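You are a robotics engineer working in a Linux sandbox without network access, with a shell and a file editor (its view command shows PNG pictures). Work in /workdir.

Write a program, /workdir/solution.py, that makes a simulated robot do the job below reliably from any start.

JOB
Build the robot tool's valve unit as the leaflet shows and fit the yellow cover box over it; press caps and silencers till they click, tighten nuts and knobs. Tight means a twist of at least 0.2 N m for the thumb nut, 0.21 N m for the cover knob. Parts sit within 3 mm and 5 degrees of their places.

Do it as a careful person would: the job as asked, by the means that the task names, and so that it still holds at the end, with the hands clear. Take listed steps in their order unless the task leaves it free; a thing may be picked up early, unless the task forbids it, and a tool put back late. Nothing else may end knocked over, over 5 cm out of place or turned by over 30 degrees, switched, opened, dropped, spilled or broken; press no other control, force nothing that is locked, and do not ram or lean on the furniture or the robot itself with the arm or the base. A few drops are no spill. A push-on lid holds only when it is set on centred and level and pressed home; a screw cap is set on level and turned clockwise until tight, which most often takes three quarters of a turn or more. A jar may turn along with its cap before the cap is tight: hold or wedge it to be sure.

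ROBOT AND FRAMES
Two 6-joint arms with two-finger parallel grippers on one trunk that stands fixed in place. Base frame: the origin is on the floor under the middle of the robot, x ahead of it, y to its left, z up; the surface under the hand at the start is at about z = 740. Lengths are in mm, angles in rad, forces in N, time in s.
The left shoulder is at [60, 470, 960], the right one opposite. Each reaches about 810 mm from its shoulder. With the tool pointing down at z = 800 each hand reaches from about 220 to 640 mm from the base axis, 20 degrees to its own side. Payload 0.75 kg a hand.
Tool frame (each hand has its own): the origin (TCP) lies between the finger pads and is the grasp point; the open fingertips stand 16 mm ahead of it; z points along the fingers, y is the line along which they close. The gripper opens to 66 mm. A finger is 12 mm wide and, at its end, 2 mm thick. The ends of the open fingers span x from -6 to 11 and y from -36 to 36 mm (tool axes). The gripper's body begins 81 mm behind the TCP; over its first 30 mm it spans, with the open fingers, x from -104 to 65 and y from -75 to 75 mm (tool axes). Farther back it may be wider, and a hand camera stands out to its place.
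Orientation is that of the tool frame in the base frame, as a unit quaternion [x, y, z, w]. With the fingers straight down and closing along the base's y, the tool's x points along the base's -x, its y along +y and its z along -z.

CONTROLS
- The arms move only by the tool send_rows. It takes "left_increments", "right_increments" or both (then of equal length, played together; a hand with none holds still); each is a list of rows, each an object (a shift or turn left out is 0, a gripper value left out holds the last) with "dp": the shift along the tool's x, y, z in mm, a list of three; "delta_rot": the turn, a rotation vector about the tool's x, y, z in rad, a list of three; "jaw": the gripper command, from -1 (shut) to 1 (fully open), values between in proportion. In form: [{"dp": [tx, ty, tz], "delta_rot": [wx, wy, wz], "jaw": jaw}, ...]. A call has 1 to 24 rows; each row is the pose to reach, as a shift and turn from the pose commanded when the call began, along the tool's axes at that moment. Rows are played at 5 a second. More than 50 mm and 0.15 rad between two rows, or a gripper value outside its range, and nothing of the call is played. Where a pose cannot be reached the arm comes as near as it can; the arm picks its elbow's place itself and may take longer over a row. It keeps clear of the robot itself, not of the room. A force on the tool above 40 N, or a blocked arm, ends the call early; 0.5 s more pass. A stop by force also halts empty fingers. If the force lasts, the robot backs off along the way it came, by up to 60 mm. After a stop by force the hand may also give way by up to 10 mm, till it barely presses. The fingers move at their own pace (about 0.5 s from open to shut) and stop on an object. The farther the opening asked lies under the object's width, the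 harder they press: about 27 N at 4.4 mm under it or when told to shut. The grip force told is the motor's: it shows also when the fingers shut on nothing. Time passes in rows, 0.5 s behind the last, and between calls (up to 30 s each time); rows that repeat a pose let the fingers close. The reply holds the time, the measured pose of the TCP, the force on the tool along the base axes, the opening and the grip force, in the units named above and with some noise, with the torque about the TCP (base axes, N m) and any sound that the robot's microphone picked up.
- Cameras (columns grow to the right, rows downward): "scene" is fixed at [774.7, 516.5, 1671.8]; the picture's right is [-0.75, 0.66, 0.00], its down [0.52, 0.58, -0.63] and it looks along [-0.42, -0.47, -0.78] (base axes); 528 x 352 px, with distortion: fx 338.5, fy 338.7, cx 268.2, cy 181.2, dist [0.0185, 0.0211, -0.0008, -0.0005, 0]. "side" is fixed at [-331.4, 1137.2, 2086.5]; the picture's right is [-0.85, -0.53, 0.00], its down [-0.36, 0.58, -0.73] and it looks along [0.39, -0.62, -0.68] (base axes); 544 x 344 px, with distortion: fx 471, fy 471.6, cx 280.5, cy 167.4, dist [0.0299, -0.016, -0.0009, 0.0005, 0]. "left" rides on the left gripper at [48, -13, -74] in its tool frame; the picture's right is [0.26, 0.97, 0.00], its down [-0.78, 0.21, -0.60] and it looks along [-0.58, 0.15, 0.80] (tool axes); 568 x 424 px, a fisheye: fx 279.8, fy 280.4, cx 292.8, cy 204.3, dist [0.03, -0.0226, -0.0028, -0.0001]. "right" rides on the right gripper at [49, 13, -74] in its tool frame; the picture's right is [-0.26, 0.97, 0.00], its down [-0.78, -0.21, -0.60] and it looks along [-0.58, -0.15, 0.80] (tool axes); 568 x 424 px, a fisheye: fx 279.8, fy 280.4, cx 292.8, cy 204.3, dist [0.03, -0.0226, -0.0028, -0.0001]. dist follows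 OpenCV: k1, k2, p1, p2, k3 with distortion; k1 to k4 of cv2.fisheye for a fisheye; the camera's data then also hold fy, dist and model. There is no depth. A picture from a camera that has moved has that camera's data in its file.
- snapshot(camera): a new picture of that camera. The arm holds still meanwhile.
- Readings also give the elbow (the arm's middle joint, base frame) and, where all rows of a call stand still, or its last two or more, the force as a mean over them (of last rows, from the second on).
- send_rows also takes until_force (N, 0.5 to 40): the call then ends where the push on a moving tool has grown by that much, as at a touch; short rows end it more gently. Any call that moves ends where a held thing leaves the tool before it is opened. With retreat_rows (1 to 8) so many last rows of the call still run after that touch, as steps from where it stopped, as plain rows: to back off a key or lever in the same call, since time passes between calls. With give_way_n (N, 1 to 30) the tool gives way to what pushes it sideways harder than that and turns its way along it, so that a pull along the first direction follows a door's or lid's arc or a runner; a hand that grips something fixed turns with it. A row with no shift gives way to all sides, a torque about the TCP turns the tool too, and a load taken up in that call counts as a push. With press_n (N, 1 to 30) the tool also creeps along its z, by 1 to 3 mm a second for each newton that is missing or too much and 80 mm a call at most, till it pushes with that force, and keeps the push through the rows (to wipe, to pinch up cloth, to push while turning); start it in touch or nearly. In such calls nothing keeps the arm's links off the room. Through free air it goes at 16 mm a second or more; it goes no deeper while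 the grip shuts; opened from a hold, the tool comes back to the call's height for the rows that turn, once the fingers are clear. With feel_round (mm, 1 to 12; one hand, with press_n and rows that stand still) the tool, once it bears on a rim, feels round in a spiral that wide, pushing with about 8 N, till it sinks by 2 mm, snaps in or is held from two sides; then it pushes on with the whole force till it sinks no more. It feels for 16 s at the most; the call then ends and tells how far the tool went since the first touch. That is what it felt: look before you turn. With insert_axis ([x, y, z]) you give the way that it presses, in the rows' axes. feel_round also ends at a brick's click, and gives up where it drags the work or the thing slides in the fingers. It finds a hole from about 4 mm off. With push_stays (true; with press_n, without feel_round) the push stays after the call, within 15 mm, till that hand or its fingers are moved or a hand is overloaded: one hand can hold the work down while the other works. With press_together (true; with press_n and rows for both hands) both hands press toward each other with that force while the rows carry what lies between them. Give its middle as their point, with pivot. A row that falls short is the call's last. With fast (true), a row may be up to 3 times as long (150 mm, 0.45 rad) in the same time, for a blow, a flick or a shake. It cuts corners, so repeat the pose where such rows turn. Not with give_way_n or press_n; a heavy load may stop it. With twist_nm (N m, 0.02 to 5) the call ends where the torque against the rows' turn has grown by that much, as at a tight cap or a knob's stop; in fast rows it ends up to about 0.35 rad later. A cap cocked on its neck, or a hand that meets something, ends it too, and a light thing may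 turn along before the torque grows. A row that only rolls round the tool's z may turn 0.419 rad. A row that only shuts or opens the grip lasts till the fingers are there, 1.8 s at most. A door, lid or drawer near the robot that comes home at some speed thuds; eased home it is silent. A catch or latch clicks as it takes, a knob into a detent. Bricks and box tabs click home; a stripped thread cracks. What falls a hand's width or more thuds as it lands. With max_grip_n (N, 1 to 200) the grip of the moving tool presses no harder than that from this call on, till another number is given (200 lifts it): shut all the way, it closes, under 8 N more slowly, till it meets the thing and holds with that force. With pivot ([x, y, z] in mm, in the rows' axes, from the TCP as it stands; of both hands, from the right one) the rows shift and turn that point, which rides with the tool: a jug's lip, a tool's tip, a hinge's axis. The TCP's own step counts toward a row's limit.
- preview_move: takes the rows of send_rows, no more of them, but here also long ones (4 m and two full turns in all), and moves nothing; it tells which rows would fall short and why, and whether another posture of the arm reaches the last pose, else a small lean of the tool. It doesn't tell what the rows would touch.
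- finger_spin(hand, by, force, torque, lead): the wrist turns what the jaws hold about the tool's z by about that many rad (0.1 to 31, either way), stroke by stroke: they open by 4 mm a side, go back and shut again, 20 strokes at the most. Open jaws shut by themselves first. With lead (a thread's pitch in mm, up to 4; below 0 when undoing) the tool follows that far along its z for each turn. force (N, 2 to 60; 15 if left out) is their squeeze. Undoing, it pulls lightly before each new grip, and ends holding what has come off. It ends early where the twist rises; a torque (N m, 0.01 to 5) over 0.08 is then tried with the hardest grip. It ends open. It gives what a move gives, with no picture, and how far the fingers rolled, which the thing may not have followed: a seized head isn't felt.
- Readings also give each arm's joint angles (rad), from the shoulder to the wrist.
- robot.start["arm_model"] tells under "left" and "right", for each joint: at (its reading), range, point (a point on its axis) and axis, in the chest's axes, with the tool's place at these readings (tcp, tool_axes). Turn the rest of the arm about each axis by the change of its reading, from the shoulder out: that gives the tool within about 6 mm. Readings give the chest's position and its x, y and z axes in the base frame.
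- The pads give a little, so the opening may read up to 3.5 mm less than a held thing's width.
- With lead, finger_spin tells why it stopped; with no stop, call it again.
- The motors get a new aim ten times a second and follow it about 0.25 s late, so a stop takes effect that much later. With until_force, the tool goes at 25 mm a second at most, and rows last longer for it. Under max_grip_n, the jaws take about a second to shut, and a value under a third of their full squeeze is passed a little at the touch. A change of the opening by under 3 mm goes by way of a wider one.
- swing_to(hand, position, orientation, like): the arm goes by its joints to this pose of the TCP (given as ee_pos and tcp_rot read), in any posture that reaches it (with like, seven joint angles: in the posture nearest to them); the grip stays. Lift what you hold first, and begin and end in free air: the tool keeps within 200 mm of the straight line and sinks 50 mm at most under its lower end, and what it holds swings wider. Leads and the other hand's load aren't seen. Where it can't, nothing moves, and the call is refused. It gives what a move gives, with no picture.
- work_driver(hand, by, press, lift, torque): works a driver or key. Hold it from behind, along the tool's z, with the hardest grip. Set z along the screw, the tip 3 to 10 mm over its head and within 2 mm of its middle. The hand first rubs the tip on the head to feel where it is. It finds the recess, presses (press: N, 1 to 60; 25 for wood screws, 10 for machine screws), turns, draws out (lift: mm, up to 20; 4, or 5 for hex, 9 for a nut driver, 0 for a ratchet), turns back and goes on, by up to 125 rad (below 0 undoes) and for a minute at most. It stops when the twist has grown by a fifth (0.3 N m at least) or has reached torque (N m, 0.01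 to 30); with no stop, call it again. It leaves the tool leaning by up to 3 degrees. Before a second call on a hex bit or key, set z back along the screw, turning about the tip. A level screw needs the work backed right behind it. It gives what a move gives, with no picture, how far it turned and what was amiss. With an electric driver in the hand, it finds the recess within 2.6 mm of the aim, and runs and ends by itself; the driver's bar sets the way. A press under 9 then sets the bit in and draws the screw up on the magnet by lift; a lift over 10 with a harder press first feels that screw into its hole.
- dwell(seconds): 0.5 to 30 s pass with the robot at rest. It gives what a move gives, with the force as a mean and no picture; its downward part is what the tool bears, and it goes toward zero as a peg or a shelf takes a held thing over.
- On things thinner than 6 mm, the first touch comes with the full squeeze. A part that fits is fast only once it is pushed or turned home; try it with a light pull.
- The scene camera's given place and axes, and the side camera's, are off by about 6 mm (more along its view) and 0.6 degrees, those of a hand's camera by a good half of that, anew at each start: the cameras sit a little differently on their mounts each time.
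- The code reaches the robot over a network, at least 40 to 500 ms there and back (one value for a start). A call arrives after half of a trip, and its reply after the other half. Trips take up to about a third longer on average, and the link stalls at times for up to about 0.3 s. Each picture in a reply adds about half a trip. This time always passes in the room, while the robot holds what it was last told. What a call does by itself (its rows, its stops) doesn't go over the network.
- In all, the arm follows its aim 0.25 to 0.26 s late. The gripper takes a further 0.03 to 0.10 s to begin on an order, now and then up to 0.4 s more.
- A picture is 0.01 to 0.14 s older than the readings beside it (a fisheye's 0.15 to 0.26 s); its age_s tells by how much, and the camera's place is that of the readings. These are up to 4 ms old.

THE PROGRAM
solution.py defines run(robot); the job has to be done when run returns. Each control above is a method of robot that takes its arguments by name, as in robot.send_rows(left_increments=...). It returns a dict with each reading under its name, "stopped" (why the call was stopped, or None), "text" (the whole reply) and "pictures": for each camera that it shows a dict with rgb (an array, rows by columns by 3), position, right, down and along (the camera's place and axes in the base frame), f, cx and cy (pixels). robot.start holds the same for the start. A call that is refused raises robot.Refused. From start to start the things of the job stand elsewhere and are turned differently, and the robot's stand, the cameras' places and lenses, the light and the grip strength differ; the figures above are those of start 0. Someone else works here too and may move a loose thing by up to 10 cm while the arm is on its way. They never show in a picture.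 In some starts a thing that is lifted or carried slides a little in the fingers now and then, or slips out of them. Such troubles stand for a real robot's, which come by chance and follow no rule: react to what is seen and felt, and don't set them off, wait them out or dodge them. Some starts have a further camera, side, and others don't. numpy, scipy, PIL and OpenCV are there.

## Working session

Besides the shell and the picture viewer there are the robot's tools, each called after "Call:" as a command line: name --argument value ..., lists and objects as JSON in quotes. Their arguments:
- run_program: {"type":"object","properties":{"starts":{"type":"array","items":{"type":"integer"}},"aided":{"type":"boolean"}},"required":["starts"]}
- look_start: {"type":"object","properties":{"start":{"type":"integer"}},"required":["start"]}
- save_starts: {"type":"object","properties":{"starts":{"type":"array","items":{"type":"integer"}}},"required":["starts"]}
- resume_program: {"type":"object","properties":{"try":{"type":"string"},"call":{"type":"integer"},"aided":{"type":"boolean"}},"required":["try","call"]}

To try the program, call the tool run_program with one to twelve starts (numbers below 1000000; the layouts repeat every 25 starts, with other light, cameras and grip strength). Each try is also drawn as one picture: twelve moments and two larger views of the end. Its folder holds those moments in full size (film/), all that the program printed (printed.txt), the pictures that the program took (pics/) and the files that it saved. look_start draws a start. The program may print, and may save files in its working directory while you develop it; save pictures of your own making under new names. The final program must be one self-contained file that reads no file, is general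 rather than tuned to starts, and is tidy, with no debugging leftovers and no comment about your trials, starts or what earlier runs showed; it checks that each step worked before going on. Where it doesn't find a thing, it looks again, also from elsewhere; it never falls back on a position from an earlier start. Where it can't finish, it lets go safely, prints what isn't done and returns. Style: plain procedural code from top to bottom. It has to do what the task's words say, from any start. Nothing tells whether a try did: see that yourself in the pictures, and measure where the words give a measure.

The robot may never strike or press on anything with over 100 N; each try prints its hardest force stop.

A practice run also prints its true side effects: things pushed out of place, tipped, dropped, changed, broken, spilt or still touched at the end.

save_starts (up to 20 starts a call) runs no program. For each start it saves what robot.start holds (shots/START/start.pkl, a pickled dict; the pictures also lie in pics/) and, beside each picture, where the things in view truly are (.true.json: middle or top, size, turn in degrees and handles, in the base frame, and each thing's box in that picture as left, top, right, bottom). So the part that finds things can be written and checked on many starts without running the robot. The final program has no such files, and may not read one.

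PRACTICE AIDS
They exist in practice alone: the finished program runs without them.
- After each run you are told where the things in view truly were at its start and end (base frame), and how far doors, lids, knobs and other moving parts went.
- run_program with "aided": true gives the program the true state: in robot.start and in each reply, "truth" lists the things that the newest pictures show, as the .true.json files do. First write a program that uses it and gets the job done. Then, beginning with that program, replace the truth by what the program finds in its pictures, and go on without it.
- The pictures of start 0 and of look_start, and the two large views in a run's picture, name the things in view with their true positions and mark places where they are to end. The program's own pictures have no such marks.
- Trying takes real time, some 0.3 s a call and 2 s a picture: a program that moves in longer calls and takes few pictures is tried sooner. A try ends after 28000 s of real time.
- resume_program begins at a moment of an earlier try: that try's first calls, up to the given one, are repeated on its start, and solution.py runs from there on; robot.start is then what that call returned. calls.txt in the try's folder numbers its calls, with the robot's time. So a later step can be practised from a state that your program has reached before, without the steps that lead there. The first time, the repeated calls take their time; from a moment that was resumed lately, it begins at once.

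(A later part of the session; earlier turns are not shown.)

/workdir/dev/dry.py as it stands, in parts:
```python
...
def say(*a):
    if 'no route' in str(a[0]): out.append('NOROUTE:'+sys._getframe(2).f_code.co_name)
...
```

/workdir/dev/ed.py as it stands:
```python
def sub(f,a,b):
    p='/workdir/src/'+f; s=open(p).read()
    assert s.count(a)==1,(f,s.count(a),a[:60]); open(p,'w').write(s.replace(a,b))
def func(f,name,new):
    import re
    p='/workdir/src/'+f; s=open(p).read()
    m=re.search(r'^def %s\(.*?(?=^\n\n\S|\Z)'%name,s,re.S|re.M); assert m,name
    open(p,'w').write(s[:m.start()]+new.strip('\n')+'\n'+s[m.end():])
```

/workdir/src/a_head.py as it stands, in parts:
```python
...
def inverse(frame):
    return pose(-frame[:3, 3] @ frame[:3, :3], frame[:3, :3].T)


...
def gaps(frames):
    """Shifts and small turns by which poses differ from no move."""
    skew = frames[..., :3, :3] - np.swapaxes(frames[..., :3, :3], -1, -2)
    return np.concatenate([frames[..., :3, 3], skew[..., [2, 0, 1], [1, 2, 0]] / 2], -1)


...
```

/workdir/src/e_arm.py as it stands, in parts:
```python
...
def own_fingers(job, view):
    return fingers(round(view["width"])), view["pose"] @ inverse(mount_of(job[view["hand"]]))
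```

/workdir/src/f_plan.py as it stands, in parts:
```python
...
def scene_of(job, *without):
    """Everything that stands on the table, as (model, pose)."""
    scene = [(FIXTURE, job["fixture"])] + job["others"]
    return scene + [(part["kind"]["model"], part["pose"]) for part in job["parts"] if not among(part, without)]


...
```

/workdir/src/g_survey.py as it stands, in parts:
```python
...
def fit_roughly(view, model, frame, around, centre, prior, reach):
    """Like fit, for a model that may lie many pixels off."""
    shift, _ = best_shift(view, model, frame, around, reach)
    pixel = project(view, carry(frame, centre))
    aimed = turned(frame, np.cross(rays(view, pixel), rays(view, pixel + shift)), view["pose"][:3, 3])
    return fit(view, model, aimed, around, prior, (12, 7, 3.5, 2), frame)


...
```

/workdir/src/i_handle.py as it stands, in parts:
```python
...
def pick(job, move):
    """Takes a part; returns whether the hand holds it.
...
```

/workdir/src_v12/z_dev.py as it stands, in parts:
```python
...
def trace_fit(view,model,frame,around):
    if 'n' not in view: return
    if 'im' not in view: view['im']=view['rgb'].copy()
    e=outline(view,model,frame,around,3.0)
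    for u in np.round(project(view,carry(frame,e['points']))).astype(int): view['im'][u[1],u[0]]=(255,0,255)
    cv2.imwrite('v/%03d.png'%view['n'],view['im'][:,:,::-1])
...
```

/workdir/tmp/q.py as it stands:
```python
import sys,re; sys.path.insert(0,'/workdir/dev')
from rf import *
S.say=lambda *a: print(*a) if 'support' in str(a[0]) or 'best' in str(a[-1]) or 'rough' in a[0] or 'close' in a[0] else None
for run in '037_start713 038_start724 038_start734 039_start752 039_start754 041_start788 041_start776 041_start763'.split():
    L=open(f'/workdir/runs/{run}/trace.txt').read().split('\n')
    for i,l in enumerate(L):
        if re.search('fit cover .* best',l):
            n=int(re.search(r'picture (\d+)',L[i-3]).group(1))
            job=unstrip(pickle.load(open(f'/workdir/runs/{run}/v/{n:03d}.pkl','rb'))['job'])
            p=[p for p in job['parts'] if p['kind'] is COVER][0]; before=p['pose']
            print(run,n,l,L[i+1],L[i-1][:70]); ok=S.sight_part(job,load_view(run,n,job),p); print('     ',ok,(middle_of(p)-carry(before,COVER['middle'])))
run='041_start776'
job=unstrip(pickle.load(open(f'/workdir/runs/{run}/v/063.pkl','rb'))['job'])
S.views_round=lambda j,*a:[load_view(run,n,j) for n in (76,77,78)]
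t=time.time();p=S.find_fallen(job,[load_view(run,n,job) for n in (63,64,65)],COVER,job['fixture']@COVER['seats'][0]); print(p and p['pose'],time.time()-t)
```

```bash
cd /workdir && sed -n 1800,2200p tmp/final_after.py
```

```text
    confirmed it there: glare can hide it.
    """
    arm, part = move["arm"], move["part"]
    kind, planned, confirmed = part["kind"], part["pose"], part.pop("confirmed", False)
    if not travel(job, arm, viewpoint(arm, kind, planned, planned @ move["grip"]), OPEN):
        return False
    if not sight_part(job, look(job, arm), part) and not confirmed:
        forget(job, part)
        return False
    own_turn = spin(Z, kind["round"] * turn_of(inverse(planned) @ part["pose"])[2])
    move.update(grip=inverse(own_turn) @ move["grip"], seat=move["seat"] @ own_turn, origin=part["pose"])
    change, tool = gaps(inverse(planned @ own_turn) @ part["pose"]), part["pose"] @ move["grip"]
    if length(change[:3]) > 9 or length(change[3:]) > 12 * DEG or slack(dict(arm, held=part), tool) < -0.005:
        return False
    come_down(job, arm, tool, rise_for(kind, part["pose"], tool) - 14, 1.6, move["opening"])
    play(job, arm, straight(shifted(tool, Z * (tool_of(arm) - tool)[2, 3]), tool, 7))
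    if length((tool_of(arm) - tool)[:3, 3]) > 1.8:
        play(job, arm, [tool], push=0)
    off = gaps(pose(-PAD) @ inverse(tool_of(arm)) @ tool @ pose(PAD))
    set_fingers(job, arm, 0)
    if not -4.5 < arm["width"] - move["width"] < 3:
        let_go(job, arm, move["opening"], 45)
        forget(job, part)
        return False
    in_hand = pose(PAD + off[:3] * (1, 0, 1), Y * off[4]) @ pose(-PAD) @ inverse(move["grip"])
    arm["held"] = part
    part.update(in_hand=in_hand, as_taken=in_hand, width=arm["width"])
    rise(job, arm, 30)
    return True


# ------------------------------------------------------------------ fitting a part

PROBES = ((0, 0), (0, 0), (1.2, 1.2), (-1.2, -1.2), (1.2, -1.2), (-1.2, 1.2))


def height_over(arm, seat):
    return (tool_of(arm) @ arm["held"]["in_hand"] - seat)[2, 3]


def aim_at_seat(job, move, eye):
    """Looks at the held part and the fixture; returns the seat as that picture shows it."""
    view = look(job, eye)
    sight_held(job, view, move["arm"])
    return fixture_shift(job, view) @ move["seat"]


def rub_in(job, arm, seat, goal, radii):
    """Rubs the held part round on what it has stuck on, in a widening spiral, for it to drop in."""
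    centre = shifted(goal, Z * ((tool_of(arm) - goal)[2, 3] - 2))
    path = []
    for k, radius in enumerate(np.linspace(*radii, 21)):
        wiggled = turned(centre, Z * 0.4 * DEG * radius * np.sin(1.5 * k), seat[:3, 3])
        path.append(shifted(wiggled, radius * (X * np.cos(0.6 * k) + Y * np.sin(0.6 * k))))
    play(job, arm, path + [centre] * 2, push=3)


def push_in(job, arm, seat, goal):
    """Lowers the held part from right above its seat; returns whether it got there, or clicked if it should."""
    kind = arm["held"]["kind"]
    if not job["clicked"]:
        lower(job, arm, shifted(goal, Z * (kind["entry"] - 6) * (kind["entry"] > 12)), 3, 4)
    for radii in ((1, 3), (3, 5)):
        if not job["clicked"] and kind["entry"] + 4 > height_over(arm, seat) > kind["entry"] - 3:
            rub_in(job, arm, seat, goal, radii)
    if not job["clicked"] and 2 < height_over(arm, seat) < kind["entry"] - 2.5:
        lower(job, arm, goal, 5, 4)
    if kind["fixing"] == "set":
        return height_over(arm, seat) < 3
    for force in (12, 22):
        if not job["clicked"] and height_over(arm, seat) < kind["entry"] - 2.5:
            play(job, arm, [goal] * 3, push=force)
    play(job, arm, [tool_of(arm)], push=4)
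    return job["clicked"]


def seat_part(job, move):
    """Brings the held part into its seat, aiming anew where it sticks; returns whether it went in."""
    arm, part = move["arm"], move["part"]
    kind, job["clicked"] = part["kind"], False
    for probe in PROBES:
        above = shifted(move["seat"] @ inverse(part["in_hand"]), Z * (kind["entry"] + 11))
        if play(job, arm, straight(tool_of(arm), above, 8))["short"]:
            return False
        seat = aim_at_seat(job, move, arm)
        goal = shifted(seat @ inverse(part["in_hand"]), (*probe, 0))
        if slack(arm, np.array([goal, shifted(goal, Z * kind["entry"])])).min() < 0:
            return False
        come_down(job, arm, goal, kind["entry"] + 2.5, 1.0)
        if start_thread(job, move, seat, goal) if kind["fixing"] == "screw" else push_in(job, arm, seat, goal):
            return True
    return False


# ------------------------------------------------------------------ screwing

TWIST = 0.27  # N m
LAST_STROKES = (1.2, 0.8)  # rad, before and after the first stop; longer ones would roll the fingers off a tight nut


def is_fast(job, arm):
    """Whether what the fingers hold withstands a light pull: the force grows, and the hand hardly rises."""
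    start = tool_of(arm)
    reply = play(job, arm, [shifted(start, Z * 3)] * 3, push=-9)
    pull = -reply[arm["hand"] + "_contact_force"][2]
    return arm["width"] > 5 and (bool(reply["stopped"]) or pull - (tool_of(arm) - start)[2, 3] > 6)


def stroke(job, arm, start, axis, angle):
    """Turns the hand clockwise about a screw's axis; returns how far it got and whether the screw withstood it.

    It does where the twist stops the hand, or where the fingers, at their hardest grip, roll along it.
    """
    angles = np.linspace(0, angle, int(angle / 0.12) + 2)
    path = [turned(start, -Z * each, axis) for each in angles]
    off, width = tool_of(arm) - start, arm["width"]
    twisted = "torque grew" in play(job, arm, path[1:], push=3, twist_nm=TWIST)["text"]
    reached = np.argmin([length(turn_of(inverse(step) @ tool_of(arm))) for step in path])
    rolled = length((tool_of(arm) - path[reached] - off)[:2, 3])
    return angles[reached], twisted or rolled > 3.3 * max(angle, 1) or arm["width"] < width - 2.5


def turn_back(job, arm, start, axis, angle):
    angles = np.linspace(angle, 0, int(angle / 0.36) + 2)
    play(job, arm, [shifted(turned(start, -Z * each, axis), Z * 4) for each in angles], fast=True)


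def start_thread(job, move, seat, goal):
    """Sets the held part on its post and gives it a first turn; returns whether it has taken the thread."""
    arm, part, axis = move["arm"], move["part"], seat[:3, 3]
    lower(job, arm, shifted(goal, Z * (part["kind"]["entry"] - 3)), 3, 4)
    height = height_over(arm, seat)
    start = shifted(seat @ inverse(part["in_hand"]), Z * height)
    arm["held"] = None  # the fingers may roll on a part that is fast
    angle, _ = stroke(job, arm, start, axis, move["stroke"])
    if not is_fast(job, arm):
        arm["held"] = part
        set_fingers(job, arm, 0)
        turn_back(job, arm, shifted(start, Z * 4), axis, angle)
        return False
    part.update(move=dict(move, seat=seat), top=min(height, part["kind"]["entry"]), angle=angle,
                sunk=part["kind"]["thread"][1] * angle / (2 * np.pi), tight=False)
    play(job, arm, [tool_of(arm)], push=0)
    return True


def screw_down(job, part):
    """Screws a started part on by strokes till it has twice withstood the hand.

    The first nut stops short of that, since one tight nut alone would lever the bar up.
    """
    move, (depth, pitch) = part["move"], part["kind"]["thread"]
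    arm, axis, stops, missed = move["arm"], move["seat"][:3, 3], 0, 0
    limit = depth - 0.8 if part["kind"] is NUT and len(fitted(job, NUT)) == 1 else max(part["sunk"], depth) + 1.8
    while stops < 2 and missed < 3 and part["sunk"] < limit - 0.05:
        start = shifted(move["seat"] @ move["grip"], Z * (part["top"] - min(part["sunk"], depth) - 1.5 * missed))
        set_fingers(job, arm, move["release"])
        turn_back(job, arm, start, axis, part["angle"])
        come_down(job, arm, start, 0, 1.5)
        set_fingers(job, arm, 0)
        if abs(arm["width"] - part["width"]) > 3.5:
            part["angle"], missed = 0, missed + 1
            continue
        loose = (min(limit, depth - 0.45) - part["sunk"]) / pitch * 2 * np.pi
        part["angle"], withstood = stroke(job, arm, start, axis, min(move["stroke"], max(loose, LAST_STROKES[stops])))
        early = part["sunk"] < depth - 0.7
        part["sunk"] += max(pitch * part["angle"] / (2 * np.pi), 0.5 if withstood and early else 0.04)
        stops += withstood and not early
    part["tight"] = stops == 2 or stops == 1 and part["sunk"] > depth + 1


def tighten(job, part):
    """Goes back to a part that sits on its thread and tightens it; returns whether it is tight."""
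    move = part["move"]
    if travel(job, move["arm"], shifted(move["seat"] @ move["grip"], Z * 35), move["release"]):
        come_down(job, move["arm"], move["seat"] @ move["grip"], 18, 2)
        part["angle"] = 0
        screw_down(job, part)
        let_go(job, move["arm"], move["release"], 35)
    return part["tight"]


# ------------------------------------------------------------------ the cover

def watch(job, arm):
    """Brings the free hand's camera to where it sees the fixture under the cover; returns whether it got there."""
    eye, middle = job[other_hand(arm["hand"])], carry(job["fixture"], (12, 0, 70))
    goals = np.array([aimed_at(eye, middle, distance, bearing(eye, middle) + yaw * DEG, tilt * DEG, 0.35)
                      for yaw in (0, 15, -15, 30, -30, 50, -50)
                      for tilt in (45, 35, 55) for distance in (340, 380, 300, 430)])
    goals = goals[slack(eye, goals) > 0.08]
    goals = goals[hand_room(eye, heights_for(job, eye), goals, OPEN) == MARGINS[-1]]
    return any(travel(job, eye, goal, OPEN) for goal in goals[:4])


def seat_cover(job, move):
    """Lowers the cover over the unit as the other hand's camera shows them; returns whether it got there."""
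    arm, part = move["arm"], move["part"]
    sight_held(job, look(job, arm), arm)
    eye = job[other_hand(arm["hand"])] if watch(job, arm) else arm
    for probe in PROBES:
        for _ in range(5):
            seat = aim_at_seat(job, move, eye)
            miss = (carry(part["pose"], COVER["corners"]) - carry(seat, COVER["corners"]))[:, :2]
            goal = shifted(seat @ inverse(part["in_hand"]), (*probe, 0))
            settled = height_over(arm, seat) < 30 and abs(miss).max() < 2.5
            come_down(job, arm, goal, 21, 0.7)
            if settled:
                break
        lower(job, arm, goal, 3, 5)
        seat = aim_at_seat(job, move, eye)
        gap = (carry(part["pose"], COVER["corners"]) - carry(seat, COVER["corners"]))[:, 2].max()
        if gap < 2.2:
            return True
        rise(job, arm, 26 - height_over(arm, seat))
    return False


# ------------------------------------------------------------------ whole moves, and what may go wrong in them

def put(job, move):
    """Sets the held part down where the move ends; returns whether the hand is rid of it."""
    arm, part = move["arm"], move["part"]
    kind, goal = part["kind"], move["seat"] @ inverse(part["in_hand"])
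    above = shifted(goal, Z * (kind["approach"] if move["final"] else 26))
    if not np.isfinite(move["cost"]) or not travel(job, arm, above):
        return False
    if move["final"]:
        part["placed"] = seat_cover(job, move) if kind is COVER else seat_part(job, move)
        if not part["placed"]:
            rise(job, arm, kind["approach"] - height_over(arm, move["seat"]))
            return False
        if kind["fixing"] == "screw":
            screw_down(job, part)
    else:
        sight_held(job, look(job, arm), arm)
        goal = move["seat"] @ inverse(part["in_hand"])
        come_down(job, arm, goal, 5, 3)
        lower(job, arm, goal, 3, 4)
    part.update(pose=move["seat"], uneven=perched(kind, move["seat"]))
    let_go(job, arm, move["release"], rise_for(kind, part["pose"], goal))
    if move["final"] and kind["fixing"] == "click":
        part["placed"] = job["clicked"]
    if move["final"] and kind["fixing"] == "set":
        eye = job[other_hand(arm["hand"])]
        part["placed"] = sits_right(job, look(job, eye if kind is COVER and not eye["parked"] else arm), part)
    return True


def put_back(job, move):
    """Takes whatever the fingers still hold back to where it came from, and lowers it till it touches."""
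    arm, taken = move["arm"], move["origin"] @ move["grip"]
    move["part"]["width"] = 0
    set_fingers(job, arm, 0)
    move["part"]["width"] = arm["width"]
    if arm["width"] > 3:
        travel(job, arm, within_reach(arm, shifted(taken, Z * 60)))
        below = shifted(tool_of(arm), Z * (taken - tool_of(arm))[2, 3])
        play(job, arm, straight(tool_of(arm), below, 5), until_force=12)
        arm["held"] = None
        set_fingers(job, arm, move["opening"])


def accept_seated(job, part, seat):
    """Counts a part that is found in its seat as fitted; one that is found on its post is screwed down."""
    kind, place = part["kind"], job["fixture"] @ seat
    off = max(inverse(place) @ part["pose"] @ kind["turns"], key=np.trace)
    askew = angle_between(off[:3, 2], Z) if kind["round"] else length(turn_of(off))
    if kind["fixing"] != "screw":
        part["placed"] = length(off[:3, 3]) < 2 and askew < 3 * DEG
    elif length(off[:2, 3]) < 2.5 and off[2, 3] < kind["entry"] + 2 and askew < 8 * DEG:
        move = plan_move(job, part, seat, regrips=False)
        part.update(move=move, width=move["width"], top=kind["entry"], sunk=max(kind["entry"] - off[2, 3] - 2, 0),
                    tight=False, placed=np.isfinite(move["cost"]))
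        if part["placed"]:
            tighten(job, part)
    if part["placed"]:
        part["pose"] = place


def search(job, kind, seat, place=None):
    """Looks for a missing part round the place where it was last, and then all over the table."""
    part = None if place is None else find_fallen(job, views_round(job, place, 330), kind, job["fixture"] @ seat)
    for turn in (0.4, -0.3):
        part = part or find_fallen(job, survey_again(job, turn), kind, job["fixture"] @ seat)
    if part:
        part["confirmed"] = place is not None and length(middle_of(part) - place) < 5
        accept_seated(job, part, seat)


def make_move(job, move, seat):
    """Takes a part and sets it down. One that does not go in is set aside, one that is lost is looked for."""
    arm, part = move["arm"], move["part"]
    with contextlib.suppress(Slipped):
        if pick(job, move) and not put(job, move):
            put(job, plan_move(job, part, seat, aside=True))
    if arm["held"]:
        with contextlib.suppress(Slipped):
            put_back(job, move)
        part["pose"] = tool_of(arm) @ part["in_hand"]
        let_go(job, arm, arm["opening"], 60)
        forget(job, part)
    if not among(part, job["parts"]):
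        search(job, part["kind"], seat, np.append(middle_of(part)[:2], TABLE_Z + part["kind"]["middle"][2]))


def install(job, kind, seat):
    """Brings a part to a seat, by way of the table where it needs a new grip; returns whether it is fitted."""
    count, looked_again = len(fitted(job, kind)), False
    for _ in range(12):
        move = best_move(job, kind, seat)
        if move:
            make_move(job, move, seat)
        elif not looked_again:
            looked_again = True
            for part in [part for part in job["parts"] if part["kind"] is kind and not part["placed"]]:
                forget(job, part)
                search(job, kind, seat, middle_of(part))
            if missing(job, kind):
                search(job, kind, seat)
        elif move := freeing_move(job, kind):
            make_move(job, move, move["part"]["kind"]["seats"][-1])
        else:
            return False
        if len(fitted(job, kind)) > count:
            return True
    return False


# ------------------------------------------------------------------ the job

def explore(job):
    """Calibrates the arms and finds everything on the table; returns whether both hands have seen the fixture."""
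    views = []
    for hand in HANDS:
        views += calibration_tour(job, job[hand]) + survey_tour(job, job[hand])
    if min(len(job[hand]["sights"]) for hand in HANDS) < 3:
        views += survey_again(job, 0.4)
    if min(len(job[hand]["sights"]) for hand in HANDS) < 3:
        return False
    find_fittings(job, placed_anew(job, views))
    for kinds in FAMILIES:
        find_parts(job, views, kinds)
    for kind in STEPS:
        for _ in range(missing(job, kind)):
            search(job, kind, kind["seats"][0])
    return True


def clear_way(job, kind):
    """Sets later parts aside where this step would leave them out of reach, trying again where a move fails."""
    cleared = []
    for _ in range(8):
        move = clearing_move(job, kind, cleared)
        if move is None:
            break
        make_move(job, move, move["part"]["kind"]["seats"][0])
        if move["part"]["pose"] is move["seat"]:
            cleared.append(move["part"])


def do_step(job, kind):
    """Fits all parts of a kind; returns whether they are in their seats, and tight if they should be."""
    clear_way(job, kind)
    for seat in kind["seats"][len(fitted(job, kind)):]:
        if not install(job, kind, seat):
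            return False
    screws = fitted(job, kind) if kind["fixing"] == "screw" else []
    return all(part["tight"] or any(tighten(job, part) for _ in range(2)) for part in screws)


def run(robot):
    guess = guess_fixture(robot.start["pictures"].values())
    fixture = pose((*guess[:2], TABLE_Z))
    job = dict(robot=robot, fixture_guess=guess, fixture=fixture, parts=[], clicked=False,
               others=[(ROBOT_BASE, np.eye(4)), (UNEXPLORED, fixture)],
               left=new_arm(robot.start, "left"), right=new_arm(robot.start, "right"))
    to_do = list(STEPS)
    try:
        if explore(job):
            while to_do and do_step(job, to_do[0]):
                to_do.pop(0)
        for hand in HANDS:
            travel(job, job[hand], PARKED[hand], OPEN)
    except robot.Refused as refusal:
        print("The robot refused a move:", refusal)
    if to_do:
        print("Not done:", ", ".join(kind["name"] for kind in to_do))
    else:
        print("The valve unit is built and covered.")
```

```bash
cd /workdir && grep -n -A6 "^def fit_part" src/i_handle.py; grep -n "settled" src/i_handle.py; grep -n "fitted" src/f_plan.py; grep -n -A18 "^def make_move" src/i_handle.py; cat dev/ed.py; sed -n 1,60p dev/dry.py
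```

```text
4:def fit_part(job, view, part, prior, reach, frame):
5-    around = [own_fingers(job, view)] + scene_of(job, part)
6-    found = fit_roughly(view, part["kind"]["model"], frame, around, part["kind"]["middle"], prior, reach)
7-    say("   fit", part["kind"]["name"], "%.2f" % found["share"], found["count"], gaps(inverse(prior["frame"]) @ found["pose"] @ inverse(frame) @ prior["frame"]) / UNITS, np.sqrt(np.diag(found["doubt"])) / UNITS)  # DEV
8-    trace_fit(view, part["kind"]["model"], found["pose"], around)  # DEV
9-    return found
10-
331:            settled = height_over(arm, seat) < 30 and abs(miss).max() < 2.5
333:            if settled:
306:    fitted, halts = [(kind["model"], job["fixture"] @ seat) for seat in kind["seats"]], []
313:            then = taking_cost(job, part, scene_of(job, part) + fitted)
317:                move = plan_move(job, part, part["kind"]["seats"][0], aside=True, coming=fitted + halts)
418:def make_move(job, move, seat):
419-    """Takes a part and sets it down. One that does not go in is set aside, one that is lost is looked for."""
420-    arm, part = move["arm"], move["part"]
421-    trace_move(move)  # DEV
422-    with contextlib.suppress(Slipped):
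423-        if pick(job, move) and not put(job, move):
424-            say("   set aside")  # DEV
425-            put(job, plan_move(job, part, seat, aside=True))
426-    if arm["held"]:
427-        say("   SLIPPED or stuck")  # DEV
428-        with contextlib.suppress(Slipped):
429-            put_back(job, move)
430-        part["pose"] = tool_of(arm) @ part["in_hand"]
431-        let_go(job, arm, arm["opening"], 60)
432-        forget(job, part)
433-    if not among(part, job["parts"]):
434-        search(job, part["kind"], seat, np.append(middle_of(part)[:2], TABLE_Z + part["kind"]["middle"][2]))
435-
436-
def sub(f,a,b):
    p='/workdir/src/'+f; s=open(p).read()
    assert s.count(a)==1,(f,s.count(a),a[:60]); open(p,'w').write(s.replace(a,b))
def func(f,name,new):
    import re
    p='/workdir/src/'+f; s=open(p).read()
    m=re.search(r'^def %s\(.*?(?=^\n\n\S|\Z)'%name,s,re.S|re.M); assert m,name
    open(p,'w').write(s[:m.start()]+new.strip('\n')+'\n'+s[m.end():])
import sys,os,pickle,time,numpy as np
sys.path.insert(0,'/workdir'); os.chdir('/workdir/tmp')
import solution as S
from solution import *
ONLY=os.environ.get('ONLY'); out=[]
def play(job,arm,path,opening=None,push=None,**o):
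    s=S.slack(arm,np.array(path)).min()
    if s<-0.02: out.append('OOR%.2f:%s'%(s,sys._getframe(1).f_code.co_name))
    j=S.joints_for(arm,np.array(path))
    if arm['held'] and arm['held']['kind'] is COVER:
        t=max(angle_between((p@arm['held']['in_hand'])[:3,2],Z) for p in path)/DEG
        if t>8: out.append('swing%.0f'%t)
        job['elbow']=min(job.get('elbow',9),j[:,2].min())
    arm['joints']=arm['command']=np.clip(j[-1],JOINT_LOW,JOINT_HIGH)
    if opening is not None: arm['opening']=arm['width']=opening
    return dict(short=False,stopped=None,text='snap')
def set_fingers(job,arm,o): arm['opening']=o; arm['width']=o or job['mv']['width']
def sight_held(job,view,arm): arm['held']['pose']=tool_of(arm)@arm['held']['in_hand']
def trace_move(m):
    m['arm']['_']=0; JOB['mv']=m; p=m['part']; g=m['grip']
    out.append('| %s%s %s%.0f>%.0f%s(%.1f)'%(p['kind']['name'][-4:],'L' if p['pose'][2,2]<.9 else '',m['arm']['hand'][0],angle_between((p['pose']@g)[:3,2],-Z)/DEG,angle_between((m['seat']@g)[:3,2],-Z)/DEG,('s%.0f'%(m['stroke']/DEG) if m['stroke'] else '') if m['final'] else '@%d,%d'%tuple(m['seat'][:2,3]),m['cost']))
def say(*a):
    if 'no route' in str(a[0]): out.append('NOROUTE:'+sys._getframe(2).f_code.co_name)
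def screw_down(job,part): part['tight']=True
for k,v in dict(play=play,set_fingers=set_fingers,sight_held=sight_held,trace_move=trace_move,say=say,screw_down=screw_down,look=lambda *a:None,sight_part=lambda *a:True,fixture_shift=lambda *a:np.eye(4),sits_right=lambda *a:True,start_thread=lambda *a:True,push_in=lambda j,*a:j.update(clicked=True) or True,checkpoint=lambda j:0).items(): setattr(S,k,v)
def load(s):
    global JOB
    JOB=job=unstrip(pickle.load(open(f'found_{s}.pkl','rb')))
    for h in HANDS: job[h].update(parked=True,joints=joints_for(job[h],PARKED[h]),held=None,width=66,opening=66)
    job['clicked']=True; return job
if __name__=='__main__':
  for s in map(int,sys.argv[1:]):
    job=load(s); t0=time.time(); out.clear()
    for k in STEPS:
        if ONLY and not any(o in k['name'] for o in ONLY.split(',')):
            for p,seat in zip([p for p in job['parts'] if p['kind'] is k],k['seats']):
                if STEPS.index(k)<max(i for i,q in enumerate(STEPS) if any(o in q['name'] for o in ONLY.split(','))): p.update(pose=job['fixture']@seat,placed=True)
            continue
        if not ONLY or k is COVER:
            S.clear_way(job,k)
        for seat in k['seats']:
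            if not S.install(job,k,seat): out.append('FAILED '+k['name'])
    txt=' '.join(out).split('| ')
    if not ONLY: txt=[t for t in txt if any(c in t for c in('@','NO','OOR','FAIL','swing')) or t and float(t.split('(')[1].split(')')[0])>5]
    print(s,job['fixture'][:2,3].round(),'| '.join(txt),'elbow %.2f'%job.get('elbow',0),'%.0fs'%(time.time()-t0),flush=True)
```

```bash
cd /workdir && python - <<'EOF'
exec(open('dev/ed.py').read())
func('i_handle.py','fit_part','''
def fit_part(job, view, part, prior, reach, frame):
    around = [own_fingers(job, view)] + scene_of(job, part)
    found = fit_roughly(view, part["kind"]["model"], frame, around, part["kind"]["middle"], prior, reach)  # DEV
    say("   fit", part["kind"]["name"], "%.2f" % found["share"], found["count"], gaps(inverse(prior["frame"]) @ found["pose"] @ inverse(frame) @ prior["frame"]) / UNITS, np.sqrt(np.diag(found["doubt"])) / UNITS)  # DEV
    trace_fit(view, part["kind"]["model"], found["pose"], around)  # DEV
    return found  # DEV
    return fit_roughly(view, part["kind"]["model"], frame, around, part["kind"]["middle"], prior, reach)
''')
sub('i_handle.py','settled = height_over','aligned = height_over')
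sub('i_handle.py','            if settled:','            if aligned:')
sub('f_plan.py','    fitted, halts = [','    seated, halts = [')
sub('f_plan.py','scene_of(job, part) + fitted)','scene_of(job, part) + seated)')
sub('f_plan.py','coming=fitted + halts','coming=seated + halts')
sub('i_handle.py','''    with contextlib.suppress(Slipped):
        if pick(job, move)''','''    with contextlib.suppress(Slipped, job["robot"].Refused):
        if pick(job, move)''')
EOF
sed -i "s/    job\['clicked'\]=True; return job/    job['robot']=type('R',(),dict(Refused=type('Refused',(Exception,),{}))); job['clicked']=True; return job/" dev/dry.py
python dev/build.py && (ONLY=nut,cover,knob python dev/dry.py 13 19 > tmp/d1.txt 2>&1 & (python dev/dry.py 3 10 > tmp/d2.txt 2>&1; python tmp/q.py > tmp/d3.txt 2>&1) ; wait); cat tmp/d1.txt tmp/d2.txt; tail -5 tmp/d3.txt; python dev/build.py final
```

```text
2299 lines
13 [482. 103.] |  nut l16>16s315(3.6) |  nut r35>35s90(11.0) | knob l40>40@310,229(15.8) | over r0>0@269,-40(11.3) | over l33>33(6.2) | knob l0>0s300(2.3) | knob r45>45s90(12.7) elbow 1.12 11s
19 [432. 100.] |  nut l24>24s315(4.3) |  nut r24>24s105(8.6) | knob l24>24@240,239(10.0) | knob l40>40@239,120(11.9) | over r30>30@270,-170(17.7) | over r0>0@270,-60(10.6) | over l30>30(4.7) | knob l8>8s315(2.4) | knob l30>30s90(10.2) elbow 1.03 19s
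3 [428.   0.] alveL l30>40@270,190(8.5) | alveL l15>15@270,189(15.9) | alveL l55>35@260,-50(10.0) |  nut r24>24s210(7.1) | coil l45>45(7.0) | knob r0>0@240,0(9.1) | over r0>0@439,-290(12.8) | over r37>37(7.6)  elbow 1.02 36s
10 [430.   1.] ncerL l16>5@280,50(21.7) | ncerL l50>45(7.1) | alve l30>30(6.3) | knob r40>40@240,-60(12.8) | over r0>0@430,-279(13.0) | over r37>37(7.6)  elbow 1.02 34s
   close [274.08 -58.86 821.28] tilt 4 mean 2.2 share 0.83 True
[[  1.     0.    -0.07 279.48]
 [ -0.     1.    -0.01 -57.89]
 [  0.07   0.01   1.   747.58]
 [  0.     0.     0.     1.  ]] 0.9480996131896973
2188 lines
```

```bash
cd /workdir && cp -r src src_v13 && cp solution.py tmp/final_v13.py && grep -n -i "DEV\b\|say(\|trace_\|open(\|pickle\|print(" solution.py; ls runs | sed 's/.*start//' | sort -n | uniq | tail -8
```

```text
2184:        print("The robot refused a move:", refusal)
2186:        print("Not done:", ", ".join(kind["name"] for kind in to_do))
2188:        print("The valve unit is built and covered.")
785
786
787
788
789
790
793
794
```

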